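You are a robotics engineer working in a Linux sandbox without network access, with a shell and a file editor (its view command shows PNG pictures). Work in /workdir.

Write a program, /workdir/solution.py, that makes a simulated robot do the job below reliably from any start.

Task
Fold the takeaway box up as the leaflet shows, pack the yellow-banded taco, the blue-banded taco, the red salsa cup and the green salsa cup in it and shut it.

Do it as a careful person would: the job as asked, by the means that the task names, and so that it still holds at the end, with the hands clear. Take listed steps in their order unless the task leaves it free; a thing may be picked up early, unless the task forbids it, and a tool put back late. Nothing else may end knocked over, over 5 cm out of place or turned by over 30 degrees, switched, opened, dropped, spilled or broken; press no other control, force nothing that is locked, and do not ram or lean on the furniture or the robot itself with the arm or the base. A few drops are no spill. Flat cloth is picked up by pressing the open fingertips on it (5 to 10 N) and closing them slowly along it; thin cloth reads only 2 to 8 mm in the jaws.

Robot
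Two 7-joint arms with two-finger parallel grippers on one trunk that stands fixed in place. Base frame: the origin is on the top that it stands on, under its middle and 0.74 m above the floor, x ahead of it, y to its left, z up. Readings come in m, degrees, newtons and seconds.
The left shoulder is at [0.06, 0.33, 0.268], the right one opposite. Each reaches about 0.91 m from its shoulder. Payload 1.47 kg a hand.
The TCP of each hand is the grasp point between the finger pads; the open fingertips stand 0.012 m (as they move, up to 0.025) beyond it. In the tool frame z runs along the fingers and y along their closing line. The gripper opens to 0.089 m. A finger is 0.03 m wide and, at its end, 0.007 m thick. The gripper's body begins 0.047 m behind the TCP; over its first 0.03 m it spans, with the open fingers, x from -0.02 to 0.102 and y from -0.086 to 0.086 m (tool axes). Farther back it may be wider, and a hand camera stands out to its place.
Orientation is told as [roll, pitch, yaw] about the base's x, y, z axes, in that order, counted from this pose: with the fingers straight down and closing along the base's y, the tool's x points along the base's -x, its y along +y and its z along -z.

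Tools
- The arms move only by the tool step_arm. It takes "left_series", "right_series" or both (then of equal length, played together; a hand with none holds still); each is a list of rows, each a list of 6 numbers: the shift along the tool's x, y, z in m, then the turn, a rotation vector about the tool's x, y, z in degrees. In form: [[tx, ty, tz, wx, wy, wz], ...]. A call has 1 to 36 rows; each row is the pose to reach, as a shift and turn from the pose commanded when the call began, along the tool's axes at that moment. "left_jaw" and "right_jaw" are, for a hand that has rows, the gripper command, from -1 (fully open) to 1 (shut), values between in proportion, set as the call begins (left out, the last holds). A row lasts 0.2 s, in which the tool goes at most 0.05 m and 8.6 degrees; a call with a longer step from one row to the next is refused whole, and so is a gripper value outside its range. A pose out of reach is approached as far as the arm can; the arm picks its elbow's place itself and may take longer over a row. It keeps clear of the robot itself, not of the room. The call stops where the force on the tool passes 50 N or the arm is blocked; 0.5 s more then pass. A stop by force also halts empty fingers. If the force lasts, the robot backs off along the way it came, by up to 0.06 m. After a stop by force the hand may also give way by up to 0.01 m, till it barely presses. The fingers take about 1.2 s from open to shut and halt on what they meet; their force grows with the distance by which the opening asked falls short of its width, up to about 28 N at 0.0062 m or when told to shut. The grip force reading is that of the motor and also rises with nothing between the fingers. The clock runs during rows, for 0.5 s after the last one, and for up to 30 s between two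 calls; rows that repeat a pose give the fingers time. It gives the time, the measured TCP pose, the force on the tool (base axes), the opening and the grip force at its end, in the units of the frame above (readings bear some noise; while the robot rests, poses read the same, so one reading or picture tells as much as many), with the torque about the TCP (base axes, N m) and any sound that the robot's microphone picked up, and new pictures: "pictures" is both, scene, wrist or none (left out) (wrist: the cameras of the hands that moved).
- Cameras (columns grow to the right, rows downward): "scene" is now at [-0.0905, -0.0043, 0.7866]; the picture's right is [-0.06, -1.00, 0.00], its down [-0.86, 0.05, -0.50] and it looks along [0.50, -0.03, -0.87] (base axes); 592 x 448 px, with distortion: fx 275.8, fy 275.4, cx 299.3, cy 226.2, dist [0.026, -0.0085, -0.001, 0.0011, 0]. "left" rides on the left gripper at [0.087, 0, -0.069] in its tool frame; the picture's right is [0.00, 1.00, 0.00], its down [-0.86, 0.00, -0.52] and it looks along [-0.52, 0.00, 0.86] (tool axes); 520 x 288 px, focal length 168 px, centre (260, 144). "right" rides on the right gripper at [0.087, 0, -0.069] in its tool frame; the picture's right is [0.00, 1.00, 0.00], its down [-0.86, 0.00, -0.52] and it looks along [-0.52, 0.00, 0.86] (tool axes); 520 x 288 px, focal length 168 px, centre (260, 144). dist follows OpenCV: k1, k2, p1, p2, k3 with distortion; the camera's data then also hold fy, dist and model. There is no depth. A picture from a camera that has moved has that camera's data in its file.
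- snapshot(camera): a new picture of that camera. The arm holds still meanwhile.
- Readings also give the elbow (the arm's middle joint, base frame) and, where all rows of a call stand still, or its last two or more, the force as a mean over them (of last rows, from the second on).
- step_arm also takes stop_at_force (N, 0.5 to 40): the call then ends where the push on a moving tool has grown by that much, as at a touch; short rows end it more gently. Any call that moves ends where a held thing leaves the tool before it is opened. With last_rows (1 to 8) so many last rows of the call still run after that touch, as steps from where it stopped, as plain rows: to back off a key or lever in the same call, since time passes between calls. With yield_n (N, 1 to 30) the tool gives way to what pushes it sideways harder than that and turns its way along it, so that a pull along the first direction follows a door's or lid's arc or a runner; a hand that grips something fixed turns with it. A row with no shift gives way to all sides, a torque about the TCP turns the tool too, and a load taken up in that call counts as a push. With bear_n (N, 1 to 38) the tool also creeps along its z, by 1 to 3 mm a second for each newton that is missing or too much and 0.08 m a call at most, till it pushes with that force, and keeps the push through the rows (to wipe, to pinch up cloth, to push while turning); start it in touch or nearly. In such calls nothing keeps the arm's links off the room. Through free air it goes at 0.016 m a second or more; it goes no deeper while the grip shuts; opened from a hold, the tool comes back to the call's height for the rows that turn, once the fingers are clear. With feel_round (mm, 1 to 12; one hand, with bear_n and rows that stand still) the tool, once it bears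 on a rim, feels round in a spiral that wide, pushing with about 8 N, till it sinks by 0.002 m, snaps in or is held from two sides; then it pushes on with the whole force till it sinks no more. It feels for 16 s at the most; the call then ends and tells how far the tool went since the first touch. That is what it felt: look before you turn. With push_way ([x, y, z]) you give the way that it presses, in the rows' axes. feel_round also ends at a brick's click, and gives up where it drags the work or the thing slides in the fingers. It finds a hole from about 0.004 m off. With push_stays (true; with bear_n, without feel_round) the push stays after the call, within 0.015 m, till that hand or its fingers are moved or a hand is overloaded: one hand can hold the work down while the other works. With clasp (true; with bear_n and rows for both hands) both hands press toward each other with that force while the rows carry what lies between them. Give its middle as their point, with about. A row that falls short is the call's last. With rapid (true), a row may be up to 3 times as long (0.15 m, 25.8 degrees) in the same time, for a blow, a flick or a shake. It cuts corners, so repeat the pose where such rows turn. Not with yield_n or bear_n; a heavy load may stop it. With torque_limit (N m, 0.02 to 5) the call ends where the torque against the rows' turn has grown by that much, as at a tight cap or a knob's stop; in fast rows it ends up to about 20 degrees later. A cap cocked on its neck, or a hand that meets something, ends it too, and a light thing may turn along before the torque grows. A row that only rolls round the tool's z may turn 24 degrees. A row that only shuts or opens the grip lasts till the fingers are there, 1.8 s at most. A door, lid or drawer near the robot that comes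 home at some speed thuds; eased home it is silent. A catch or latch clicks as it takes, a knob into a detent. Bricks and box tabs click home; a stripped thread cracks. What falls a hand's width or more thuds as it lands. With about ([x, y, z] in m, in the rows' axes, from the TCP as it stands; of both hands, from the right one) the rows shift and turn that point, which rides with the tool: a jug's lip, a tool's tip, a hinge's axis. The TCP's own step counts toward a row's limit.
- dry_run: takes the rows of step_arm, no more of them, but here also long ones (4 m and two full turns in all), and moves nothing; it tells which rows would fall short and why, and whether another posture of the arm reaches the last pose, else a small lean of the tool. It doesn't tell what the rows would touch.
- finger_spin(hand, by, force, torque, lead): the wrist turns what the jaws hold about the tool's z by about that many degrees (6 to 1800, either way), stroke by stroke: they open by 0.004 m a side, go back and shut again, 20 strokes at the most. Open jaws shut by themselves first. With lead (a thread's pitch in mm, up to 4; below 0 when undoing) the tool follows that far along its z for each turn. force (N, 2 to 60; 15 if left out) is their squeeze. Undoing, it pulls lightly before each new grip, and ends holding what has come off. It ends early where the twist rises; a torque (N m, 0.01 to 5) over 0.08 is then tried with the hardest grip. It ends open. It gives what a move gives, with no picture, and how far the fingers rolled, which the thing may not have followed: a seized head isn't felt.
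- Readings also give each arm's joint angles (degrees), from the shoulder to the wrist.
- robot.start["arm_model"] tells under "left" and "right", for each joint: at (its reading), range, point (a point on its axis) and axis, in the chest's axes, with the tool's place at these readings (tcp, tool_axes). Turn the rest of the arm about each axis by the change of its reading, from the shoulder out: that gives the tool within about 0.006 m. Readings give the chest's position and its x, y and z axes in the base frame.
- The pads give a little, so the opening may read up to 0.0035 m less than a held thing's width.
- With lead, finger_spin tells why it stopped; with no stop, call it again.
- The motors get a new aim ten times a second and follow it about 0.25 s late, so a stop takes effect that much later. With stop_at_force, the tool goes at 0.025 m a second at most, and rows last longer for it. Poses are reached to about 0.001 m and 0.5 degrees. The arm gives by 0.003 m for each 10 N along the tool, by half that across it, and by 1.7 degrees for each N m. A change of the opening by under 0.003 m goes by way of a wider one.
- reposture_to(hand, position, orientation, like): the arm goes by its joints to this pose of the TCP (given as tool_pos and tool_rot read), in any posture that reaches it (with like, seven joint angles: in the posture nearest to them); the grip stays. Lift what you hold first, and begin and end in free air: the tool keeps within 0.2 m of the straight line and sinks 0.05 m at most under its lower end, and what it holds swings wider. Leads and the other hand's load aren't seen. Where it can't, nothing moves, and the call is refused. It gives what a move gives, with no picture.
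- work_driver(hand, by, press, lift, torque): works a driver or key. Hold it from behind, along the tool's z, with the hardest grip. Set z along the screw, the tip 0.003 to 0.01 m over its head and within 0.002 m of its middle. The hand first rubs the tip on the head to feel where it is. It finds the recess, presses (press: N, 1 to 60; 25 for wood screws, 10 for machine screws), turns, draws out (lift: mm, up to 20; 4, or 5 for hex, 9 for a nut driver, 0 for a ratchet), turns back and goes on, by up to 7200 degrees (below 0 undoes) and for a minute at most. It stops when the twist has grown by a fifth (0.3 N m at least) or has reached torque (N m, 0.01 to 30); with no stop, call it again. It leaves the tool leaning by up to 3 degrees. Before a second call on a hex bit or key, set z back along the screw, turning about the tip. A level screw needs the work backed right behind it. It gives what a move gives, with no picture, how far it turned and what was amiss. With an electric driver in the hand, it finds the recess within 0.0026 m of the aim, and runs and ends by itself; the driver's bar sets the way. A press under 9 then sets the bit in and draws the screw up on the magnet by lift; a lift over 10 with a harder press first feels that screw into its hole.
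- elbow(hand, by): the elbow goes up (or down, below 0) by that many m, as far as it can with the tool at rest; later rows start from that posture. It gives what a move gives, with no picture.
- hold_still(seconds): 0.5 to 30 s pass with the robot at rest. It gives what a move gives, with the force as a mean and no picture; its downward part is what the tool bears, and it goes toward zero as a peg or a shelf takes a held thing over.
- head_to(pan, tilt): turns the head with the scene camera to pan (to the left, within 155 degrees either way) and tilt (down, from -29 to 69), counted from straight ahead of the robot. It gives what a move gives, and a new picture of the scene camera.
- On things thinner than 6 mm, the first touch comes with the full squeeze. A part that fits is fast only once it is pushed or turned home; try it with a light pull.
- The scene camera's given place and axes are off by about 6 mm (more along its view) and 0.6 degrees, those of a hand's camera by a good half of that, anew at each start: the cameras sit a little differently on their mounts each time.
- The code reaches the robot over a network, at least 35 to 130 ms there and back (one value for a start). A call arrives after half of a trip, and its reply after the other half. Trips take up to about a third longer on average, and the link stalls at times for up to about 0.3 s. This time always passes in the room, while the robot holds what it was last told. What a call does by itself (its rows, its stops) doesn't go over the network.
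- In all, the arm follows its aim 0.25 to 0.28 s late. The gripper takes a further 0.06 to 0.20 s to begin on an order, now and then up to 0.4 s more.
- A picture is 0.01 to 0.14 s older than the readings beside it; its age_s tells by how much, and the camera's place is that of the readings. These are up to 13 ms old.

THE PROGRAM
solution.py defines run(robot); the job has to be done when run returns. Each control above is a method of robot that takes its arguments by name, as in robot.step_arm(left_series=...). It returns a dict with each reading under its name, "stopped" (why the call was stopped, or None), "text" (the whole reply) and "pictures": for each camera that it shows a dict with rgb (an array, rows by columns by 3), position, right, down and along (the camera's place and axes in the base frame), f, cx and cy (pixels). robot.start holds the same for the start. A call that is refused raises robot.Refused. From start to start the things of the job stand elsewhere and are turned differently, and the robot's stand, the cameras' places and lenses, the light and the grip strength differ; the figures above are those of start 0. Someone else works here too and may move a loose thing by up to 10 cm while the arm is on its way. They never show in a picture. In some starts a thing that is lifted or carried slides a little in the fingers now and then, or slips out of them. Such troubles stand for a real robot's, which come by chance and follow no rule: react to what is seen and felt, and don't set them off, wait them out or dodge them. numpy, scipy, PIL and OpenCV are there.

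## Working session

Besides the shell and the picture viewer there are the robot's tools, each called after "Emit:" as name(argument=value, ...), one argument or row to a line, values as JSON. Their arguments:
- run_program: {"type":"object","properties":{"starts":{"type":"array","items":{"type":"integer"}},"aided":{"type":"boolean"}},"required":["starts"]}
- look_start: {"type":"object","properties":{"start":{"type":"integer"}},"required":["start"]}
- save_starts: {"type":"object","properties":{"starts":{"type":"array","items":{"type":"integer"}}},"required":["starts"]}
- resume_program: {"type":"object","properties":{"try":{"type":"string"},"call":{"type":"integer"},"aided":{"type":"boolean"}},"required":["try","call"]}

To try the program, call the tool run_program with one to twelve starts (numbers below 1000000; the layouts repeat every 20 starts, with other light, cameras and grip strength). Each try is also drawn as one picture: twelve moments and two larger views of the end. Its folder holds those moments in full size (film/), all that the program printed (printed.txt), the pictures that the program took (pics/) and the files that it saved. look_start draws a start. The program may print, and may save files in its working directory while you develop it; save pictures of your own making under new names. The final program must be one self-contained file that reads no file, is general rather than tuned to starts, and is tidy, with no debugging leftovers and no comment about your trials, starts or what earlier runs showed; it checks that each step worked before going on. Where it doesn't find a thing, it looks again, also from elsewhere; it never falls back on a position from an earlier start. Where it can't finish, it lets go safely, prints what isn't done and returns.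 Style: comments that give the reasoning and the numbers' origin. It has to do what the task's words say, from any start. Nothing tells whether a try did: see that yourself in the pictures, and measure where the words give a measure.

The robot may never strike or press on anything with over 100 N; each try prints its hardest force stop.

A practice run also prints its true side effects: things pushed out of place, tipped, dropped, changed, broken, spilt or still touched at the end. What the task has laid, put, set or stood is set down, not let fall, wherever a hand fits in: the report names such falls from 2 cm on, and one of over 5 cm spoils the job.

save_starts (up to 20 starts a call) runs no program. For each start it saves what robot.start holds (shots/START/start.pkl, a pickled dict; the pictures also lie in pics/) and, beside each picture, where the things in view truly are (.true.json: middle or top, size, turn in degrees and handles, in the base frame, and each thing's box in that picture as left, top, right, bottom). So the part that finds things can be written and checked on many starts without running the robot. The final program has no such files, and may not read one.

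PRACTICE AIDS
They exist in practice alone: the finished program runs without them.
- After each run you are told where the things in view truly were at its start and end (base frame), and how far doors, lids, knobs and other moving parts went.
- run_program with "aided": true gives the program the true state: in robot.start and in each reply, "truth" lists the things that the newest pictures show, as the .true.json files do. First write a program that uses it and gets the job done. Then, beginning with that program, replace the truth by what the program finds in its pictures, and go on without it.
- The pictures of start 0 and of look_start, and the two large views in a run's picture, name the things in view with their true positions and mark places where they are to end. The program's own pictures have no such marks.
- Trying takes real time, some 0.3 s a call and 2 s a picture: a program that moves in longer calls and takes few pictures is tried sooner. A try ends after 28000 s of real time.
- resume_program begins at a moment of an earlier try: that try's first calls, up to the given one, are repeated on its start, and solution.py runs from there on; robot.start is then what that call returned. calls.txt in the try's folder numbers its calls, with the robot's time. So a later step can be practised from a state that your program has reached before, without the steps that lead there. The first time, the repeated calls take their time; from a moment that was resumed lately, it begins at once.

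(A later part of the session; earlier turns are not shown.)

Emit:
run_program(
  starts=[0,2,5,6,7,8,11,13,14,17,18,19],
  aided=true,
)

```text
start 0: the program ran to its end; ended at 1167 s after 555 calls; force stops 0; side effects: none; picture: runs/088_start0/film.png
truly, at the start (base frame, m): takeaway box middle [0.277, 0.038, 0.002], turned 80.0 degrees; yellow-banded taco middle [0.093, -0.197, 0.014], turned 5.0 degrees; takeaway box inside top [0.273, 0.039, 0.003], turned 80.0 degrees; blue-banded taco middle [0.212, -0.279, 0.014], turned 111.0 degrees; red salsa cup middle [0.233, 0.344, 0.015], turned 48.0 degrees; green salsa cup middle [0.306, 0.318, 0.015], turned -81.0 degrees; takeaway box right inner wall middle [0.31, 0.227, 0.002], turned to 0.0 degrees (shut 90.0, open 0.0); takeaway box right wall top middle [0.305, 0.196, 0.002], turned to 0.0 degrees (shut 90.0, open 0.0); takeaway box left front ear middle [0.345, -0.099, 0.002], turned to -0.0 degrees (shut 90.0, open 0.0); takeaway box front wall middle [0.368, 0.022, 0.002], turned to 0.0 degrees (shut 90.0, open 0.0); takeaway box right front ear middle [0.389, 0.144, 0.002], turned to -0.0 degrees (shut 90.0, open 0.0); takeaway box right outer wall middle [0.299, 0.164, 0.002], turned to 0.0 degrees (shut 90.0, open 0.0); takeaway box right back ear middle [0.208, 0.176, 0.002], turned to 0.0 degrees (shut 90.0, open 0.0); takeaway box left outer wall middle [0.254, -0.087, 0.002], turned to 0.0 degrees (shut 90.0, open 0.0); takeaway box left wall top middle [0.248, -0.119, 0.002], turned to 0.0 degrees (shut 90.0, open 0.0); takeaway box left inner wall middle [0.243, -0.15, 0.002], turned to 0.0 degrees (shut 90.0, open 0.0)
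truly, at the end (base frame, m): takeaway box left wall top middle [0.329, -0.098, 0.06], turned to 89.0 degrees (shut 90.0, open 0.0); takeaway box right wall top middle [0.326, 0.092, 0.06], turned to 85.1 degrees (shut 90.0, open 0.0); takeaway box left lid wing middle [0.329, -0.088, 0.036], turned to 95.4 degrees (shut 90.0, open 0.0); takeaway box left outer wall middle [0.329, -0.101, 0.031], turned to 89.5 degrees (shut 90.0, open 0.0); takeaway box left inner wall middle [0.329, -0.094, 0.031], turned to 90.3 degrees (shut 90.0, open 0.0); takeaway box right outer wall middle [0.326, 0.096, 0.031], turned to 89.5 degrees (shut 90.0, open 0.0); takeaway box right inner wall middle [0.326, 0.088, 0.032], turned to 94.1 degrees (shut 90.0, open 0.0); takeaway box lid middle [0.327, -0.003, 0.057], turned to 90.8 degrees (shut 90.0, open 0.0); takeaway box front wall middle [0.392, -0.002, 0.03], turned to 89.0 degrees (shut 90.0, open 0.0); takeaway box back wall middle [0.264, -0.004, 0.031], turned to 91.3 degrees (shut 90.0, open 0.0)
truly, parts that move: takeaway box right inner wall turns from 90 (shut) to 0 (open) degrees: 0 at the start, 0 to 100.8 on the way, 94.1 at the end; takeaway box right wall top turns from 90 (shut) to 0 (open) degrees: 0 at the start, 0 to 97.9 on the way, 85.1 at the end; takeaway box left front ear turns from 90 (shut) to 0 (open) degrees: -0 at the start, -50.3 to 151.8 on the way, 89.6 at the end; takeaway box front wall turns from 90 (shut) to 0 (open) degrees: 0 at the start, 0 to 152.4 on the way, 89 at the end; takeaway box right front ear turns from 90 (shut) to 0 (open) degrees: -0 at the start, -50.3 to 150.4 on the way, 89.6 at the end; takeaway box right outer wall turns from 90 (shut) to 0 (open) degrees: 0 at the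 start, -0.1 to 90.4 on the way, 89.5 at the end; takeaway box right back ear turns from 90 (shut) to 0 (open) degrees: 0 at the start, -28.2 to 144.3 on the way, 89.5 at the end; takeaway box left outer wall turns from 90 (shut) to 0 (open) degrees: 0 at the start, 0 to 90.4 on the way, 89.5 at the end
The box is folded, packed and shut.

start 2: the program ran to its end; ended at 1165 s after 542 calls; force stops 0; side effects: none; picture: runs/088_start2/film.png
truly, at the start (base frame, m): takeaway box middle [0.255, -0.086, 0.002], turned 79.0 degrees; yellow-banded taco middle [0.343, -0.319, 0.014], turned -39.0 degrees; takeaway box inside top [0.251, -0.085, 0.003], turned 79.0 degrees; blue-banded taco middle [0.219, -0.377, 0.014], turned -79.0 degrees; red salsa cup middle [0.098, 0.193, 0.015], turned -146.0 degrees; green salsa cup middle [0.19, 0.233, 0.015], turned 37.0 degrees; takeaway box right front ear middle [0.368, 0.019, 0.002], turned to -0.0 degrees (shut 90.0, open 0.0); takeaway box left front ear middle [0.322, -0.224, 0.002], turned to -0.0 degrees (shut 90.0, open 0.0); takeaway box right wall top middle [0.285, 0.071, 0.002], turned to 0.0 degrees (shut 90.0, open 0.0); takeaway box right outer wall middle [0.279, 0.04, 0.002], turned to 0.0 degrees (shut 90.0, open 0.0); takeaway box right inner wall middle [0.291, 0.103, 0.002], turned to 0.0 degrees (shut 90.0, open 0.0); takeaway box front wall middle [0.346, -0.103, 0.002], turned to 0.0 degrees (shut 90.0, open 0.0); takeaway box left inner wall middle [0.219, -0.274, 0.002], turned to 0.0 degrees (shut 90.0, open 0.0); takeaway box right back ear middle [0.188, 0.053, 0.002], turned to 0.0 degrees (shut 90.0, open 0.0); takeaway box left wall top middle [0.225, -0.243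, 0.002], turned to 0.0 degrees (shut 90.0, open 0.0); takeaway box left outer wall middle [0.231, -0.211, 0.002], turned to 0.0 degrees (shut 90.0, open 0.0)
truly, at the end (base frame, m): takeaway box left wall top middle [0.325, -0.094, 0.06], turned to 86.0 degrees (shut 90.0, open 0.0); takeaway box right wall top middle [0.324, 0.096, 0.06], turned to 91.0 degrees (shut 90.0, open 0.0); takeaway box right lid wing middle [0.325, 0.086, 0.036], turned to 95.1 degrees (shut 90.0, open 0.0); takeaway box right outer wall middle [0.324, 0.099, 0.031], turned to 89.5 degrees (shut 90.0, open 0.0); takeaway box left outer wall middle [0.325, -0.098, 0.031], turned to 89.5 degrees (shut 90.0, open 0.0); takeaway box left inner wall middle [0.325, -0.091, 0.031], turned to 93.3 degrees (shut 90.0, open 0.0); takeaway box right inner wall middle [0.324, 0.092, 0.031], turned to 88.3 degrees (shut 90.0, open 0.0); takeaway box lid middle [0.324, 0.001, 0.057], turned to 90.8 degrees (shut 90.0, open 0.0); takeaway box front wall middle [0.389, 0.001, 0.03], turned to 89.0 degrees (shut 90.0, open 0.0); takeaway box back wall middle [0.261, 0.0, 0.031], turned to 91.3 degrees (shut 90.0, open 0.0)
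truly, parts that move: takeaway box right front ear turns from 90 (shut) to 0 (open) degrees: -0 at the start, -55.3 to 146.5 on the way, 89.6 at the end; takeaway box left front ear turns from 90 (shut) to 0 (open) degrees: -0 at the start, -55.3 to 150.7 on the way, 89.6 at the end; takeaway box right wall top turns from 90 (shut) to 0 (open) degrees: 0 at the start, 0 to 97.9 on the way, 91 at the end; takeaway box right outer wall turns from 90 (shut) to 0 (open) degrees: 0 at the start, -0.1 to 90.4 on the way, 89.5 at the end; takeaway box right inner wall turns from 90 (shut) to 0 (open) degrees: 0 at the start, -0.9 to 110.1 on the way, 88.3 at the end; takeaway box front wall turns from 90 (shut) to 0 (open) degrees: 0 at the start, 0 to 153.7 on the way, 89 at the end; takeaway box left inner wall turns from 90 (shut) to 0 (open) degrees: 0 at the start, 0 to 108.9 on the way, 93.3 at the end; takeaway box right back ear turns from 90 (shut) to 0 (open) degrees: 0 at the start, -27.8 to 149.8 on the way, 89.5 at the end
While trying to pack the yellow-banded taco: the yellow-banded taco is gone.
The box is folded, packed and shut.

start 5: the program ran to its end; ended at 1203 s after 558 calls; force stops 0; side effects: none; picture: runs/088_start5/film.png
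truly, at the start (base frame, m): takeaway box middle [0.25, 0.051, 0.002], turned 86.0 degrees; yellow-banded taco middle [0.077, -0.144, 0.014], turned 110.0 degrees; takeaway box inside top [0.246, 0.051, 0.003], turned 86.0 degrees; blue-banded taco middle [0.208, -0.247, 0.014], turned -72.0 degrees; red salsa cup middle [0.276, 0.365, 0.015], turned 160.0 degrees; green salsa cup middle [0.314, 0.476, 0.015], turned 38.0 degrees; takeaway box left front ear middle [0.333, -0.079, 0.002], turned to -0.0 degrees (shut 90.0, open 0.0); takeaway box front wall middle [0.343, 0.044, 0.002], turned to 0.0 degrees (shut 90.0, open 0.0); takeaway box left outer wall middle [0.241, -0.076, 0.002], turned to 0.0 degrees (shut 90.0, open 0.0); takeaway box right inner wall middle [0.264, 0.242, 0.002], turned to 0.0 degrees (shut 90.0, open 0.0); takeaway box right front ear middle [0.351, 0.167, 0.002], turned to -0.0 degrees (shut 90.0, open 0.0); takeaway box left wall top middle [0.238, -0.108, 0.002], turned to 0.0 degrees (shut 90.0, open 0.0); takeaway box right wall top middle [0.262, 0.21, 0.002], turned to 0.0 degrees (shut 90.0, open 0.0); takeaway box left inner wall middle [0.236, -0.14, 0.002], turned to 0.0 degrees (shut 90.0, open 0.0); takeaway box right outer wall middle [0.26, 0.178, 0.002], turned to 0.0 degrees (shut 90.0, open 0.0); takeaway box left back ear middle [0.15, -0.065, 0.002], turned to 0.0 degrees (shut 90.0, open 0.0)
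truly, at the end (base frame, m): takeaway box right wall top middle [0.343, 0.098, 0.06], turned to 87.7 degrees (shut 90.0, open 0.0); takeaway box left wall top middle [0.331, -0.092, 0.06], turned to 85.3 degrees (shut 90.0, open 0.0); takeaway box right outer wall middle [0.343, 0.101, 0.031], turned to 89.5 degrees (shut 90.0, open 0.0); takeaway box right lid wing middle [0.343, 0.088, 0.036], turned to 95.1 degrees (shut 90.0, open 0.0); takeaway box right inner wall middle [0.343, 0.094, 0.031], turned to 91.6 degrees (shut 90.0, open 0.0); takeaway box left lid wing middle [0.333, -0.082, 0.036], turned to 96.0 degrees (shut 90.0, open 0.0); takeaway box left outer wall middle [0.331, -0.096, 0.031], turned to 89.5 degrees (shut 90.0, open 0.0); takeaway box left inner wall middle [0.332, -0.088, 0.032], turned to 93.9 degrees (shut 90.0, open 0.0); takeaway box lid middle [0.337, 0.003, 0.057], turned to 90.8 degrees (shut 90.0, open 0.0); takeaway box front wall middle [0.402, -0.001, 0.03], turned to 89.0 degrees (shut 90.0, open 0.0); takeaway box back wall middle [0.274, 0.007, 0.031], turned to 91.3 degrees (shut 90.0, open 0.0)
truly, parts that move: takeaway box left front ear turns from 90 (shut) to 0 (open) degrees: -0 at the start, -54.6 to 151.2 on the way, 89.6 at the end; takeaway box front wall turns from 90 (shut) to 0 (open) degrees: 0 at the start, 0 to 153.6 on the way, 89 at the end; takeaway box left outer wall turns from 90 (shut) to 0 (open) degrees: 0 at the start, 0 to 90.4 on the way, 89.5 at the end; takeaway box right inner wall turns from 90 (shut) to 0 (open) degrees: 0 at the start, 0 to 109.1 on the way, 91.6 at the end; takeaway box right front ear turns from 90 (shut) to 0 (open) degrees: -0 at the start, -54.6 to 149.5 on the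 way, 89.6 at the end; takeaway box left wall top turns from 90 (shut) to 0 (open) degrees: 0 at the start, 0 to 98.1 on the way, 85.3 at the end; takeaway box right wall top turns from 90 (shut) to 0 (open) degrees: 0 at the start, 0 to 98.1 on the way, 87.7 at the end; takeaway box left inner wall turns from 90 (shut) to 0 (open) degrees: 0 at the start, 0 to 110.3 on the way, 93.9 at the end
While trying to pack the yellow-banded taco: the right hand was stopped: stopped in row 10 (right hand): the held thing left the tool; the commanded pose is now the measured one.
The box is folded, packed and shut.

start 6: the program ran to its end; ended at 1145 s after 561 calls; force stops 0; side effects: none; picture: runs/088_start6/film.png
truly, at the start (base frame, m): takeaway box middle [0.182, -0.067, 0.002], turned 120.0 degrees; yellow-banded taco middle [0.23, -0.381, 0.014], turned -167.0 degrees; takeaway box inside top [0.178, -0.069, 0.003], turned 120.0 degrees; blue-banded taco middle [0.112, -0.494, 0.014], turned -22.0 degrees; red salsa cup middle [0.284, 0.193, 0.015], turned 54.0 degrees; green salsa cup middle [0.2, 0.218, 0.015], turned 139.0 degrees; takeaway box left front ear middle [0.323, -0.128, 0.002], turned to -0.0 degrees (shut 90.0, open 0.0); takeaway box front wall middle [0.262, -0.02, 0.002], turned to 0.0 degrees (shut 90.0, open 0.0); takeaway box left outer wall middle [0.246, -0.177, 0.002], turned to 0.0 degrees (shut 90.0, open 0.0); takeaway box left wall top middle [0.262, -0.205, 0.002], turned to 0.0 degrees (shut 90.0, open 0.0); takeaway box left inner wall middle [0.278, -0.233, 0.002], turned to 0.0 degrees (shut 90.0, open 0.0); takeaway box right front ear middle [0.199, 0.086, 0.002], turned to -0.0 degrees (shut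 90.0, open 0.0)
truly, at the end (base frame, m): takeaway box right wall top middle [0.276, 0.066, 0.06], turned to 90.7 degrees (shut 90.0, open 0.0); takeaway box left wall top middle [0.274, -0.124, 0.06], turned to 89.4 degrees (shut 90.0, open 0.0); takeaway box right outer wall middle [0.276, 0.069, 0.031], turned to 89.5 degrees (shut 90.0, open 0.0); takeaway box right lid wing middle [0.276, 0.055, 0.036], turned to 97.1 degrees (shut 90.0, open 0.0); takeaway box left lid wing middle [0.275, -0.115, 0.036], turned to 93.8 degrees (shut 90.0, open 0.0); takeaway box left outer wall middle [0.274, -0.128, 0.031], turned to 89.5 degrees (shut 90.0, open 0.0); takeaway box right inner wall middle [0.276, 0.062, 0.031], turned to 88.6 degrees (shut 90.0, open 0.0); takeaway box left inner wall middle [0.274, -0.121, 0.031], turned to 89.9 degrees (shut 90.0, open 0.0); takeaway box lid middle [0.275, -0.029, 0.057], turned to 90.8 degrees (shut 90.0, open 0.0); takeaway box front wall middle [0.34, -0.03, 0.03], turned to 89.0 degrees (shut 90.0, open 0.0); takeaway box back wall middle [0.212, -0.029, 0.031], turned to 91.3 degrees (shut 90.0, open 0.0)
truly, parts that move: takeaway box left front ear turns from 90 (shut) to 0 (open) degrees: -0 at the start, -64.8 to 149.1 on the way, 89.6 at the end; takeaway box front wall turns from 90 (shut) to 0 (open) degrees: 0 at the start, 0 to 156.6 on the way, 89 at the end; takeaway box left outer wall turns from 90 (shut) to 0 (open) degrees: 0 at the start, -0.1 to 90.3 on the way, 89.5 at the end; takeaway box left wall top turns from 90 (shut) to 0 (open) degrees: 0 at the start, 0 to 98.2 on the way, 89.4 at the end; takeaway box left inner wall turns from 90 (shut) to 0 (open) degrees: 0 at the start, 0 to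 110.5 on the way, 89.9 at the end; takeaway box right front ear turns from 90 (shut) to 0 (open) degrees: -0 at the start, -64.8 to 147.7 on the way, 89.6 at the end; takeaway box right inner wall turns from 90 (shut) to 0 (open) degrees: 0 at the start, 0 to 109.6 on the way, 88.6 at the end; takeaway box right wall top turns from 90 (shut) to 0 (open) degrees: 0 at the start, 0 to 98.5 on the way, 90.7 at the end
The box is folded, packed and shut.

start 7: the program ran to its end; ended at 1142 s after 544 calls; force stops 0; side effects: none; picture: runs/088_start7/film.png
truly, at the start (base frame, m): takeaway box middle [0.276, 0.055, 0.002], turned 64.0 degrees; yellow-banded taco middle [0.079, -0.192, 0.014], turned 58.0 degrees; takeaway box inside top [0.272, 0.056, 0.003], turned 64.0 degrees; blue-banded taco middle [0.269, -0.307, 0.014], turned -139.0 degrees; red salsa cup middle [0.346, 0.324, 0.015], turned 79.0 degrees; green salsa cup middle [0.202, 0.375, 0.015], turned -73.0 degrees; takeaway box left front ear middle [0.305, -0.096, 0.002], turned to -0.0 degrees (shut 90.0, open 0.0); takeaway box front wall middle [0.359, 0.014, 0.002], turned to 0.0 degrees (shut 90.0, open 0.0); takeaway box right inner wall middle [0.359, 0.227, 0.002], turned to 0.0 degrees (shut 90.0, open 0.0); takeaway box right wall top middle [0.345, 0.199, 0.002], turned to 0.0 degrees (shut 90.0, open 0.0); takeaway box right outer wall middle [0.331, 0.169, 0.002], turned to 0.0 degrees (shut 90.0, open 0.0); takeaway box left outer wall middle [0.22, -0.06, 0.002], turned to 0.0 degrees (shut 90.0, open 0.0); takeaway box right back ear middle [0.247, 0.206, 0.002], turned to 0.0 degrees (shut 90.0, open 0.0); takeaway box left wall top middle [0.206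, -0.089, 0.002], turned to 0.0 degrees (shut 90.0, open 0.0); takeaway box left inner wall middle [0.192, -0.118, 0.002], turned to 0.0 degrees (shut 90.0, open 0.0); takeaway box right front ear middle [0.412, 0.126, 0.002], turned to -0.0 degrees (shut 90.0, open 0.0)
truly, at the end (base frame, m): takeaway box left wall top middle [0.33, -0.099, 0.06], turned to 81.3 degrees (shut 90.0, open 0.0); takeaway box right wall top middle [0.321, 0.091, 0.06], turned to 83.3 degrees (shut 90.0, open 0.0); takeaway box left outer wall middle [0.33, -0.102, 0.031], turned to 89.6 degrees (shut 90.0, open 0.0); takeaway box left inner wall middle [0.33, -0.095, 0.032], turned to 97.9 degrees (shut 90.0, open 0.0); takeaway box right lid wing middle [0.322, 0.08, 0.036], turned to 98.4 degrees (shut 90.0, open 0.0); takeaway box right outer wall middle [0.32, 0.095, 0.031], turned to 89.6 degrees (shut 90.0, open 0.0); takeaway box right inner wall middle [0.321, 0.088, 0.032], turned to 95.9 degrees (shut 90.0, open 0.0); takeaway box lid middle [0.325, -0.004, 0.057], turned to 90.8 degrees (shut 90.0, open 0.0); takeaway box front wall middle [0.39, 0.0, 0.03], turned to 89.0 degrees (shut 90.0, open 0.0); takeaway box back wall middle [0.262, -0.007, 0.031], turned to 91.3 degrees (shut 90.0, open 0.0)
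truly, parts that move: takeaway box left front ear turns from 90 (shut) to 0 (open) degrees: -0 at the start, -57.4 to 150.7 on the way, 89.6 at the end; takeaway box front wall turns from 90 (shut) to 0 (open) degrees: 0 at the start, 0 to 154.4 on the way, 89 at the end; takeaway box right inner wall turns from 90 (shut) to 0 (open) degrees: 0 at the start, 0 to 109.3 on the way, 95.9 at the end; takeaway box right wall top turns from 90 (shut) to 0 (open) degrees: 0 at the start, 0 to 98.2 on the way, 83.3 at the end; takeaway box right outer wall turns from 90 (shut) to 0 (open) degrees: 0 at the start, -0.1 to 90.4 on the way, 89.6 at the end; takeaway box left outer wall turns from 90 (shut) to 0 (open) degrees: 0 at the start, 0 to 90 on the way, 89.6 at the end; takeaway box right back ear turns from 90 (shut) to 0 (open) degrees: 0 at the start, -24.2 to 143.8 on the way, 89.5 at the end; takeaway box left wall top turns from 90 (shut) to 0 (open) degrees: 0 at the start, 0 to 97.9 on the way, 81.3 at the end
The box is folded, packed and shut.

start 8: the program ran to its end; ended at 1127 s after 533 calls; force stops 0; side effects: none; picture: runs/088_start8/film.png
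truly, at the start (base frame, m): takeaway box middle [0.259, 0.098, 0.002], turned 115.0 degrees; yellow-banded taco middle [0.043, -0.164, 0.014], turned 147.0 degrees; takeaway box inside top [0.255, 0.097, 0.003], turned 115.0 degrees; blue-banded taco middle [0.303, -0.311, 0.014], turned -159.0 degrees; red salsa cup middle [0.329, 0.368, 0.015], turned 52.0 degrees; takeaway box left front ear middle [0.394, 0.025, 0.002], turned to -0.0 degrees (shut 90.0, open 0.0); takeaway box left inner wall middle [0.339, -0.075, 0.002], turned to 0.0 degrees (shut 90.0, open 0.0); takeaway box left wall top middle [0.326, -0.047, 0.002], turned to 0.0 degrees (shut 90.0, open 0.0); takeaway box left outer wall middle [0.312, -0.017, 0.002], turned to 0.0 degrees (shut 90.0, open 0.0); takeaway box front wall middle [0.343, 0.137, 0.002], turned to 0.0 degrees (shut 90.0, open 0.0); takeaway box left back ear middle [0.227, -0.052, 0.002], turned to 0.0 degrees (shut 90.0, open 0.0); takeaway box right front ear middle [0.29, 0.249, 0.002], turned to -0.0 degrees (shut 90.0, open 0.0); takeaway box back wall middle [0.174, 0.059, 0.002], turned to -0.0 degrees (shut 90.0, open 0.0); takeaway box left lid wing middle [0.135, -0.078, 0.002], turned to 0.0 degrees (shut 90.0, open 0.0); takeaway box right inner wall middle [0.178, 0.272, 0.002], turned to 0.0 degrees (shut 90.0, open 0.0); takeaway box right wall top middle [0.191, 0.243, 0.002], turned to 0.0 degrees (shut 90.0, open 0.0)
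truly, at the end (base frame, m): takeaway box right wall top middle [0.327, 0.092, 0.06], turned to 86.8 degrees (shut 90.0, open 0.0); takeaway box left wall top middle [0.323, -0.099, 0.06], turned to 83.8 degrees (shut 90.0, open 0.0); takeaway box right outer wall middle [0.327, 0.095, 0.031], turned to 89.5 degrees (shut 90.0, open 0.0); takeaway box right lid wing middle [0.327, 0.081, 0.036], turned to 95.7 degrees (shut 90.0, open 0.0); takeaway box right inner wall middle [0.327, 0.088, 0.031], turned to 92.5 degrees (shut 90.0, open 0.0); takeaway box left lid wing middle [0.323, -0.089, 0.036], turned to 95.1 degrees (shut 90.0, open 0.0); takeaway box left outer wall middle [0.322, -0.102, 0.031], turned to 89.6 degrees (shut 90.0, open 0.0); takeaway box left inner wall middle [0.323, -0.095, 0.032], turned to 95.5 degrees (shut 90.0, open 0.0); takeaway box lid middle [0.324, -0.003, 0.057], turned to 90.8 degrees (shut 90.0, open 0.0); takeaway box front wall middle [0.389, -0.005, 0.03], turned to 89.0 degrees (shut 90.0, open 0.0); takeaway box back wall middle [0.261, -0.002, 0.031], turned to 91.3 degrees (shut 90.0, open 0.0)
truly, parts that move: takeaway box left front ear turns from 90 (shut) to 0 (open) degrees: -0 at the start, -56.3 to 150.9 on the way, 89.6 at the end; takeaway box left inner wall turns from 90 (shut) to 0 (open) degrees: 0 at the start, 0 to 109.3 on the way, 95.5 at the end; takeaway box left wall top turns from 90 (shut) to 0 (open) degrees: 0 at the start, 0 to 98.1 on the way, 83.8 at the end; takeaway box left outer wall turns from 90 (shut) to 0 (open) degrees: 0 at the start, 0 to 90.2 on the way, 89.6 at the end; takeaway box front wall turns from 90 (shut) to 0 (open) degrees: 0 at the start, 0 to 154 on the way,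 89 at the end; takeaway box left back ear turns from 90 (shut) to 0 (open) degrees: 0 at the start, -27.8 to 144.5 on the way, 89.5 at the end; takeaway box right front ear turns from 90 (shut) to 0 (open) degrees: -0 at the start, -56.3 to 147.8 on the way, 89.6 at the end; takeaway box back wall turns from 90 (shut) to 0 (open) degrees: -0 at the start, -0.1 to 147.9 on the way, 91.3 at the end
The box is folded, packed and shut.

start 11: the program ran to its end; ended at 1198 s after 588 calls; force stops 0; side effects: none; picture: runs/088_start11/film.png
truly, at the start (base frame, m): takeaway box middle [0.169, -0.104, 0.002], turned 73.0 degrees; yellow-banded taco middle [0.245, -0.364, 0.014], turned 169.0 degrees; takeaway box inside top [0.165, -0.103, 0.003], turned 73.0 degrees; blue-banded taco middle [0.057, -0.479, 0.014], turned -73.0 degrees; red salsa cup middle [0.13, 0.202, 0.015], turned -150.0 degrees; green salsa cup middle [0.203, 0.212, 0.015], turned 7.0 degrees; takeaway box right front ear middle [0.293, -0.014, 0.002], turned to -0.0 degrees (shut 90.0, open 0.0); takeaway box front wall middle [0.257, -0.132, 0.002], turned to 0.0 degrees (shut 90.0, open 0.0); takeaway box right wall top middle [0.216, 0.048, 0.002], turned to 0.0 degrees (shut 90.0, open 0.0); takeaway box right inner wall middle [0.226, 0.079, 0.002], turned to 0.0 degrees (shut 90.0, open 0.0); takeaway box right outer wall middle [0.207, 0.018, 0.002], turned to 0.0 degrees (shut 90.0, open 0.0); takeaway box left front ear middle [0.22, -0.249, 0.002], turned to -0.0 degrees (shut 90.0, open 0.0)
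truly, at the end (base frame, m): takeaway box left wall top middle [0.279, -0.098, 0.06], turned to 90.7 degrees (shut 90.0, open 0.0); takeaway box right wall top middle [0.268, 0.092, 0.06], turned to 85.1 degrees (shut 90.0, open 0.0); takeaway box left lid wing middle [0.279, -0.088, 0.036], turned to 95.1 degrees (shut 90.0, open 0.0); takeaway box left outer wall middle [0.28, -0.101, 0.031], turned to 89.5 degrees (shut 90.0, open 0.0); takeaway box left inner wall middle [0.279, -0.094, 0.031], turned to 88.6 degrees (shut 90.0, open 0.0); takeaway box right lid wing middle [0.269, 0.082, 0.036], turned to 95.0 degrees (shut 90.0, open 0.0); takeaway box right outer wall middle [0.268, 0.096, 0.031], turned to 89.5 degrees (shut 90.0, open 0.0); takeaway box right inner wall middle [0.268, 0.089, 0.032], turned to 94.2 degrees (shut 90.0, open 0.0); takeaway box lid middle [0.274, -0.003, 0.057], turned to 90.8 degrees (shut 90.0, open 0.0); takeaway box front wall middle [0.338, 0.001, 0.03], turned to 89.0 degrees (shut 90.0, open 0.0); takeaway box back wall middle [0.211, -0.006, 0.031], turned to 91.3 degrees (shut 90.0, open 0.0)
truly, parts that move: takeaway box right front ear turns from 90 (shut) to 0 (open) degrees: -0 at the start, -59.1 to 150.1 on the way, 89.6 at the end; takeaway box front wall turns from 90 (shut) to 0 (open) degrees: 0 at the start, 0 to 154.9 on the way, 89 at the end; takeaway box right wall top turns from 90 (shut) to 0 (open) degrees: 0 at the start, 0 to 98.5 on the way, 85.1 at the end; takeaway box right inner wall turns from 90 (shut) to 0 (open) degrees: 0 at the start, 0 to 108.8 on the way, 94.2 at the end; takeaway box right outer wall turns from 90 (shut) to 0 (open) degrees: 0 at the start, -0.1 to 90 on the way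, 89.5 at the end; takeaway box left front ear turns from 90 (shut) to 0 (open) degrees: -0 at the start, -59.1 to 147.4 on the way, 89.6 at the end; takeaway box left outer wall turns from 90 (shut) to 0 (open) degrees: 0 at the start, 0 to 90.5 on the way, 89.5 at the end; takeaway box left wall top turns from 90 (shut) to 0 (open) degrees: 0 at the start, 0 to 98.5 on the way, 90.7 at the end
While trying to pack the blue-banded taco: the blue-banded taco is gone.
The box is folded, packed and shut.

start 13: the program ran to its end; ended at 1183 s after 548 calls; force stops 0; side effects: none; picture: runs/088_start13/film.png
truly, at the start (base frame, m): takeaway box middle [0.248, 0.02, 0.002], turned 87.0 degrees; yellow-banded taco middle [0.28, -0.264, 0.014], turned 170.0 degrees; takeaway box inside top [0.244, 0.02, 0.003], turned 87.0 degrees; blue-banded taco middle [0.095, -0.182, 0.014], turned 42.0 degrees; red salsa cup middle [0.234, 0.329, 0.015], turned -84.0 degrees; green salsa cup middle [0.302, 0.304, 0.015], turned -5.0 degrees; takeaway box left front ear middle [0.332, -0.108, 0.002], turned to -0.0 degrees (shut 90.0, open 0.0); takeaway box front wall middle [0.34, 0.015, 0.002], turned to 0.0 degrees (shut 90.0, open 0.0); takeaway box right front ear middle [0.346, 0.138, 0.002], turned to -0.0 degrees (shut 90.0, open 0.0); takeaway box right inner wall middle [0.259, 0.212, 0.002], turned to 0.0 degrees (shut 90.0, open 0.0); takeaway box right wall top middle [0.257, 0.18, 0.002], turned to 0.0 degrees (shut 90.0, open 0.0); takeaway box right outer wall middle [0.255, 0.147, 0.002], turned to 0.0 degrees (shut 90.0, open 0.0); takeaway box left outer wall middle [0.241, -0.107, 0.002], turned to 0.0 degrees (shut 90.0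, open 0.0); takeaway box left wall top middle [0.239, -0.139, 0.002], turned to 0.0 degrees (shut 90.0, open 0.0); takeaway box left inner wall middle [0.237, -0.171, 0.002], turned to 0.0 degrees (shut 90.0, open 0.0); takeaway box right back ear middle [0.163, 0.149, 0.002], turned to 0.0 degrees (shut 90.0, open 0.0)
truly, at the end (base frame, m): takeaway box left wall top middle [0.324, -0.097, 0.06], turned to 81.6 degrees (shut 90.0, open 0.0); takeaway box right wall top middle [0.324, 0.094, 0.06], turned to 85.7 degrees (shut 90.0, open 0.0); takeaway box left outer wall middle [0.324, -0.1, 0.031], turned to 89.6 degrees (shut 90.0, open 0.0); takeaway box left inner wall middle [0.324, -0.093, 0.032], turned to 97.6 degrees (shut 90.0, open 0.0); takeaway box right outer wall middle [0.324, 0.097, 0.031], turned to 89.5 degrees (shut 90.0, open 0.0); takeaway box right lid wing middle [0.325, 0.084, 0.036], turned to 95.0 degrees (shut 90.0, open 0.0); takeaway box right inner wall middle [0.324, 0.09, 0.032], turned to 93.6 degrees (shut 90.0, open 0.0); takeaway box lid middle [0.324, -0.001, 0.057], turned to 90.8 degrees (shut 90.0, open 0.0); takeaway box front wall middle [0.389, -0.001, 0.03], turned to 89.0 degrees (shut 90.0, open 0.0); takeaway box back wall middle [0.261, -0.002, 0.031], turned to 91.3 degrees (shut 90.0, open 0.0)
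truly, parts that move: takeaway box left front ear turns from 90 (shut) to 0 (open) degrees: -0 at the start, -50.4 to 150.7 on the way, 89.6 at the end; takeaway box front wall turns from 90 (shut) to 0 (open) degrees: 0 at the start, 0 to 152.4 on the way, 89 at the end; takeaway box right front ear turns from 90 (shut) to 0 (open) degrees: -0 at the start, -50.4 to 146.6 on the way, 89.6 at the end; takeaway box right inner wall turns from 90 (shut) to 0 (open) degrees: 0 at the start, 0 to 99.8 on the way, 93.6 at the end; takeaway box right wall top turns from 90 (shut) to 0 (open) degrees: 0 at the start, 0 to 98.1 on the way, 85.7 at the end; takeaway box right outer wall turns from 90 (shut) to 0 (open) degrees: 0 at the start, -0.1 to 90.4 on the way, 89.5 at the end; takeaway box left outer wall turns from 90 (shut) to 0 (open) degrees: 0 at the start, 0 to 90.2 on the way, 89.6 at the end; takeaway box left wall top turns from 90 (shut) to 0 (open) degrees: 0 at the start, 0 to 98.1 on the way, 81.6 at the end
The box is folded, packed and shut.

start 14: the program ran to its end; ended at 1182 s after 550 calls; force stops 0; side effects: none; picture: runs/088_start14/film.png
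truly, at the start (base frame, m): takeaway box middle [0.243, 0.103, 0.002], turned 77.0 degrees; yellow-banded taco middle [0.276, -0.258, 0.014], turned -8.0 degrees; takeaway box inside top [0.239, 0.104, 0.003], turned 77.0 degrees; blue-banded taco middle [0.108, -0.184, 0.014], turned -12.0 degrees; red salsa cup middle [0.276, 0.387, 0.015], turned 95.0 degrees; green salsa cup middle [0.381, 0.282, 0.015], turned -160.0 degrees; takeaway box right front ear middle [0.36, 0.202, 0.002], turned to -0.0 degrees (shut 90.0, open 0.0); takeaway box right inner wall middle [0.287, 0.29, 0.002], turned to 0.0 degrees (shut 90.0, open 0.0); takeaway box right wall top middle [0.279, 0.259, 0.002], turned to 0.0 degrees (shut 90.0, open 0.0); takeaway box right outer wall middle [0.272, 0.227, 0.002], turned to 0.0 degrees (shut 90.0, open 0.0); takeaway box left front ear middle [0.304, -0.038, 0.002], turned to -0.0 degrees (shut 90.0, open 0.0); takeaway box front wall middle [0.333, 0.082, 0.002], turned to 0.0 degrees (shut 90.0, open 0.0); takeaway box left outer wall middle [0.214, -0.021, 0.002], turned to 0.0 degrees (shut 90.0, open 0.0); takeaway box right back ear middle [0.182, 0.244, 0.002], turned to 0.0 degrees (shut 90.0, open 0.0); takeaway box left wall top middle [0.206, -0.053, 0.002], turned to 0.0 degrees (shut 90.0, open 0.0); takeaway box left inner wall middle [0.199, -0.083, 0.002], turned to 0.0 degrees (shut 90.0, open 0.0)
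truly, at the end (base frame, m): takeaway box left wall top middle [0.327, -0.099, 0.06], turned to 85.9 degrees (shut 90.0, open 0.0); takeaway box right wall top middle [0.324, 0.092, 0.06], turned to 90.2 degrees (shut 90.0, open 0.0); takeaway box left lid wing middle [0.328, -0.089, 0.036], turned to 95.2 degrees (shut 90.0, open 0.0); takeaway box left outer wall middle [0.328, -0.102, 0.031], turned to 89.5 degrees (shut 90.0, open 0.0); takeaway box left inner wall middle [0.327, -0.095, 0.031], turned to 93.4 degrees (shut 90.0, open 0.0); takeaway box right lid wing middle [0.325, 0.082, 0.036], turned to 94.4 degrees (shut 90.0, open 0.0); takeaway box right outer wall middle [0.324, 0.095, 0.031], turned to 89.5 degrees (shut 90.0, open 0.0); takeaway box right inner wall middle [0.324, 0.088, 0.031], turned to 89.1 degrees (shut 90.0, open 0.0); takeaway box lid middle [0.325, -0.004, 0.057], turned to 90.8 degrees (shut 90.0, open 0.0); takeaway box front wall middle [0.39, -0.002, 0.03], turned to 89.0 degrees (shut 90.0, open 0.0); takeaway box back wall middle [0.262, -0.005, 0.031], turned to 91.3 degrees (shut 90.0, open 0.0)
truly, parts that move: takeaway box right front ear turns from 90 (shut) to 0 (open) degrees: -0 at the start, -56.6 to 149.2 on the way, 89.6 at the end; takeaway box right inner wall turns from 90 (shut) to 0 (open) degrees: 0 at the start, -0.8 to 99.9 on the way, 89.1 at the end; takeaway box right wall top turns from 90 (shut) to 0 (open) degrees: 0 at the start, 0 to 98 on the way, 90.2 at the end; takeaway box right outer wall turns from 90 (shut) to 0 (open) degrees: 0 at the start, -0.1 to 90.4 on the way, 89.5 at the end; takeaway box left front ear turns from 90 (shut) to 0 (open) degrees: -0 at the start, -56.6 to 149.9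 on the way, 89.6 at the end; takeaway box front wall turns from 90 (shut) to 0 (open) degrees: 0 at the start, 0 to 154.1 on the way, 89 at the end; takeaway box left outer wall turns from 90 (shut) to 0 (open) degrees: 0 at the start, 0 to 90.4 on the way, 89.5 at the end; takeaway box right back ear turns from 90 (shut) to 0 (open) degrees: 0 at the start, -24.5 to 146.1 on the way, 89.5 at the end
The box is folded, packed and shut.

start 17: the program ran to its end; ended at 1113 s after 541 calls; force stops 0; side effects: none; picture: runs/088_start17/film.png
truly, at the start (base frame, m): takeaway box middle [0.251, 0.046, 0.002], turned 106.0 degrees; yellow-banded taco middle [0.274, -0.207, 0.014], turned -153.0 degrees; takeaway box inside top [0.247, 0.044, 0.003], turned 106.0 degrees; blue-banded taco middle [0.325, -0.338, 0.014], turned -36.0 degrees; red salsa cup middle [0.304, 0.354, 0.015], turned 84.0 degrees; green salsa cup middle [0.215, 0.402, 0.015], turned 51.0 degrees; takeaway box left front ear middle [0.374, -0.047, 0.002], turned to -0.0 degrees (shut 90.0, open 0.0); takeaway box left inner wall middle [0.305, -0.138, 0.002], turned to 0.0 degrees (shut 90.0, open 0.0); takeaway box right front ear middle [0.305, 0.19, 0.002], turned to -0.0 degrees (shut 90.0, open 0.0); takeaway box left wall top middle [0.296, -0.108, 0.002], turned to 0.0 degrees (shut 90.0, open 0.0); takeaway box left outer wall middle [0.287, -0.077, 0.002], turned to 0.0 degrees (shut 90.0, open 0.0); takeaway box front wall middle [0.34, 0.072, 0.002], turned to 0.0 degrees (shut 90.0, open 0.0); takeaway box left back ear middle [0.198, -0.099, 0.002], turned to 0.0 degrees (shut 90.0, open 0.0); takeaway box right wall top middle [0.206, 0.199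, 0.002], turned to 0.0 degrees (shut 90.0, open 0.0); takeaway box right inner wall middle [0.198, 0.23, 0.002], turned to 0.0 degrees (shut 90.0, open 0.0); takeaway box right outer wall middle [0.215, 0.168, 0.002], turned to 0.0 degrees (shut 90.0, open 0.0)
truly, at the end (base frame, m): takeaway box left wall top middle [0.325, -0.066, 0.06], turned to 88.4 degrees (shut 90.0, open 0.0); takeaway box right wall top middle [0.326, 0.125, 0.06], turned to 83.8 degrees (shut 90.0, open 0.0); takeaway box left lid wing middle [0.326, -0.056, 0.036], turned to 95.4 degrees (shut 90.0, open 0.0); takeaway box left outer wall middle [0.325, -0.069, 0.031], turned to 89.5 degrees (shut 90.0, open 0.0); takeaway box right outer wall middle [0.326, 0.128, 0.031], turned to 89.6 degrees (shut 90.0, open 0.0); takeaway box right inner wall middle [0.326, 0.121, 0.032], turned to 95.5 degrees (shut 90.0, open 0.0); takeaway box left inner wall middle [0.325, -0.062, 0.031], turned to 90.9 degrees (shut 90.0, open 0.0); takeaway box lid middle [0.325, 0.029, 0.057], turned to 90.8 degrees (shut 90.0, open 0.0); takeaway box front wall middle [0.39, 0.029, 0.03], turned to 89.1 degrees (shut 90.0, open 0.0); takeaway box back wall middle [0.262, 0.03, 0.031], turned to 91.3 degrees (shut 90.0, open 0.0)
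truly, parts that move: takeaway box left front ear turns from 90 (shut) to 0 (open) degrees: -0 at the start, -54.2 to 151.2 on the way, 89.6 at the end; takeaway box left inner wall turns from 90 (shut) to 0 (open) degrees: 0 at the start, 0 to 108.3 on the way, 90.9 at the end; takeaway box right front ear turns from 90 (shut) to 0 (open) degrees: -0 at the start, -54.2 to 150.3 on the way, 89.6 at the end; takeaway box left wall top turns from 90 (shut) to 0 (open) degrees: 0 at the start, 0 to 98.2 on the way, 88.4 at the end; takeaway box left outer wall turns from 90 (shut) to 0 (open) degrees: 0 at the start, 0 to 90.4 on the way, 89.5 at the end; takeaway box front wall turns from 90 (shut) to 0 (open) degrees: 0 at the start, 0 to 153.5 on the way, 89.1 at the end; takeaway box left back ear turns from 90 (shut) to 0 (open) degrees: 0 at the start, -24.2 to 143.4 on the way, 89.5 at the end; takeaway box right wall top turns from 90 (shut) to 0 (open) degrees: 0 at the start, 0 to 97.9 on the way, 83.8 at the end
The box is folded, packed and shut.

start 18: the program ran to its end; ended at 1143 s after 535 calls; force stops 0; side effects: none; picture: runs/088_start18/film.png
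truly, at the start (base frame, m): takeaway box middle [0.251, 0.105, 0.002], turned 89.0 degrees; yellow-banded taco middle [0.309, -0.213, 0.014], turned -87.0 degrees; takeaway box inside top [0.247, 0.105, 0.003], turned 89.0 degrees; blue-banded taco middle [0.225, -0.248, 0.014], turned 106.0 degrees; red salsa cup middle [0.261, 0.39, 0.015], turned -143.0 degrees; green salsa cup middle [0.165, 0.451, 0.015], turned -120.0 degrees; takeaway box left front ear middle [0.341, -0.019, 0.002], turned to -0.0 degrees (shut 90.0, open 0.0); takeaway box front wall middle [0.344, 0.104, 0.002], turned to 0.0 degrees (shut 90.0, open 0.0); takeaway box left outer wall middle [0.249, -0.022, 0.002], turned to 0.0 degrees (shut 90.0, open 0.0); takeaway box left wall top middle [0.249, -0.054, 0.002], turned to 0.0 degrees (shut 90.0, open 0.0); takeaway box left inner wall middle [0.249, -0.086, 0.002], turned to 0.0 degrees (shut 90.0, open 0.0); takeaway box right front ear middle [0.344, 0.228, 0.002], turned to -0.0 degrees (shut 90.0, open 0.0); takeaway box right outer wall middle [0.252, 0.233, 0.002], turned to 0.0 degrees (shut 90.0, open 0.0); takeaway box left back ear middle [0.158, -0.017, 0.002], turned to 0.0 degrees (shut 90.0, open 0.0); takeaway box back wall middle [0.158, 0.107, 0.002], turned to -0.0 degrees (shut 90.0, open 0.0); takeaway box right wall top middle [0.253, 0.265, 0.002], turned to 0.0 degrees (shut 90.0, open 0.0)
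truly, at the end (base frame, m): takeaway box right wall top middle [0.328, 0.133, 0.06], turned to 82.0 degrees (shut 90.0, open 0.0); takeaway box left wall top middle [0.321, -0.057, 0.06], turned to 87.7 degrees (shut 90.0, open 0.0); takeaway box right outer wall middle [0.328, 0.136, 0.031], turned to 89.6 degrees (shut 90.0, open 0.0); takeaway box right inner wall middle [0.328, 0.129, 0.032], turned to 97.2 degrees (shut 90.0, open 0.0); takeaway box left lid wing middle [0.322, -0.048, 0.036], turned to 94.7 degrees (shut 90.0, open 0.0); takeaway box left outer wall middle [0.321, -0.061, 0.031], turned to 89.5 degrees (shut 90.0, open 0.0); takeaway box left inner wall middle [0.321, -0.054, 0.031], turned to 91.6 degrees (shut 90.0, open 0.0); takeaway box lid middle [0.324, 0.038, 0.057], turned to 90.8 degrees (shut 90.0, open 0.0); takeaway box front wall middle [0.389, 0.035, 0.03], turned to 89.0 degrees (shut 90.0, open 0.0); takeaway box back wall middle [0.261, 0.04, 0.031], turned to 91.3 degrees (shut 90.0, open 0.0)
truly, parts that move: takeaway box left front ear turns from 90 (shut) to 0 (open) degrees: -0 at the start, -48.2 to 150.6 on the way, 89.6 at the end; takeaway box front wall turns from 90 (shut) to 0 (open) degrees: 0 at the start, 0 to 151.8 on the way, 89 at the end; takeaway box left outer wall turns from 90 (shut) to 0 (open) degrees: 0 at the start, 0 to 90.5 on the way, 89.5 at the end; takeaway box left wall top turns from 90 (shut) to 0 (open) degrees: 0 at the start, 0 to 98 on the way, 87.7 at the end; takeaway box left inner wall turns from 90 (shut) to 0 (open) degrees: 0 at the start, 0 to 109.3 on the way, 91.6 at the end; takeaway box right front ear turns from 90 (shut) to 0 (open) degrees: -0 at the start, -48.2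 to 148.2 on the way, 89.6 at the end; takeaway box right outer wall turns from 90 (shut) to 0 (open) degrees: 0 at the start, -0.1 to 90.1 on the way, 89.6 at the end; takeaway box left back ear turns from 90 (shut) to 0 (open) degrees: 0 at the start, -27.8 to 142.6 on the way, 89.5 at the end
The box is folded, packed and shut.

start 19: the program ran to its end; ended at 1206 s after 588 calls; force stops 0; side effects: none; picture: runs/088_start19/film.png
truly, at the start (base frame, m): takeaway box middle [0.209, -0.059, 0.002], turned 123.0 degrees; yellow-banded taco middle [0.221, -0.34, 0.014], turned 117.0 degrees; takeaway box inside top [0.205, -0.061, 0.003], turned 123.0 degrees; blue-banded taco middle [0.318, -0.328, 0.014], turned -92.0 degrees; red salsa cup middle [0.244, 0.24, 0.015], turned 18.0 degrees; green salsa cup middle [0.213, 0.369, 0.015], turned -107.0 degrees; takeaway box left inner wall middle [0.312, -0.22, 0.002], turned to 0.0 degrees (shut 90.0, open 0.0); takeaway box front wall middle [0.287, -0.009, 0.002], turned to 0.0 degrees (shut 90.0, open 0.0); takeaway box left wall top middle [0.295, -0.193, 0.002], turned to 0.0 degrees (shut 90.0, open 0.0); takeaway box right front ear middle [0.219, 0.095, 0.002], turned to -0.0 degrees (shut 90.0, open 0.0); takeaway box left front ear middle [0.352, -0.113, 0.002], turned to -0.0 degrees (shut 90.0, open 0.0); takeaway box left outer wall middle [0.277, -0.166, 0.002], turned to 0.0 degrees (shut 90.0, open 0.0); takeaway box left back ear middle [0.198, -0.212, 0.002], turned to 0.0 degrees (shut 90.0, open 0.0); takeaway box right outer wall middle [0.14, 0.049, 0.002], turned to 0.0 degrees (shut 90.0, open 0.0); takeaway box right wall top middle [0.122, 0.076,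 0.002], turned to 0.0 degrees (shut 90.0, open 0.0); takeaway box right inner wall middle [0.105, 0.103, 0.002], turned to 0.0 degrees (shut 90.0, open 0.0)
truly, at the end (base frame, m): takeaway box right wall top middle [0.329, 0.095, 0.06], turned to 84.3 degrees (shut 90.0, open 0.0); takeaway box left wall top middle [0.324, -0.095, 0.06], turned to 82.1 degrees (shut 90.0, open 0.0); takeaway box right lid wing middle [0.329, 0.085, 0.036], turned to 95.1 degrees (shut 90.0, open 0.0); takeaway box right outer wall middle [0.329, 0.099, 0.031], turned to 89.5 degrees (shut 90.0, open 0.0); takeaway box right inner wall middle [0.329, 0.092, 0.032], turned to 95.0 degrees (shut 90.0, open 0.0); takeaway box left outer wall middle [0.324, -0.098, 0.031], turned to 89.6 degrees (shut 90.0, open 0.0); takeaway box left inner wall middle [0.324, -0.091, 0.032], turned to 97.1 degrees (shut 90.0, open 0.0); takeaway box lid middle [0.326, 0.0, 0.057], turned to 90.8 degrees (shut 90.0, open 0.0); takeaway box front wall middle [0.391, -0.001, 0.03], turned to 89.0 degrees (shut 90.0, open 0.0); takeaway box back wall middle [0.263, 0.002, 0.031], turned to 91.3 degrees (shut 90.0, open 0.0)
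truly, parts that move: takeaway box left inner wall turns from 90 (shut) to 0 (open) degrees: 0 at the start, 0 to 109.7 on the way, 97.1 at the end; takeaway box front wall turns from 90 (shut) to 0 (open) degrees: 0 at the start, 0 to 155.2 on the way, 89 at the end; takeaway box left wall top turns from 90 (shut) to 0 (open) degrees: 0 at the start, 0 to 97.9 on the way, 82.1 at the end; takeaway box right front ear turns from 90 (shut) to 0 (open) degrees: -0 at the start, -60.1 to 144.1 on the way, 89.6 at the end; takeaway box left front ear turns from 90 (shut) to 0 (open) degrees: -0 at the start, -60.1 to 151.2 on the way, 89.6 at the end; takeaway box left outer wall turns from 90 (shut) to 0 (open) degrees: 0 at the start, 0 to 90.4 on the way, 89.6 at the end; takeaway box left back ear turns from 90 (shut) to 0 (open) degrees: 0 at the start, -27.8 to 139.1 on the way, 89.5 at the end; takeaway box right outer wall turns from 90 (shut) to 0 (open) degrees: 0 at the start, -0.1 to 90.5 on the way, 89.5 at the end
While trying to pack the blue-banded taco: the right hand was stopped: stopped in row 10 (right hand): the held thing left the tool; the commanded pose is now the measured one.
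The box is folded, packed and shut.
```

```bash
cd /workdir && ls && ls dev && ls -d runs/088* 2>/dev/null; ls | head -50
```

```text
data
dev
pics
runs
shots
solution.py
src
start0
build.py
data.py
exp_lie.py
final.py
ft.py
hook.py
lg.py
lib.py
mont.py
old
old2
rect.py
src_082
sub.py
vt.py
runs/088_start0
runs/088_start11
runs/088_start13
runs/088_start14
runs/088_start17
runs/088_start18
runs/088_start19
runs/088_start2
runs/088_start5
runs/088_start6
runs/088_start7
runs/088_start8
data
dev
pics
runs
shots
solution.py
src
start0
```

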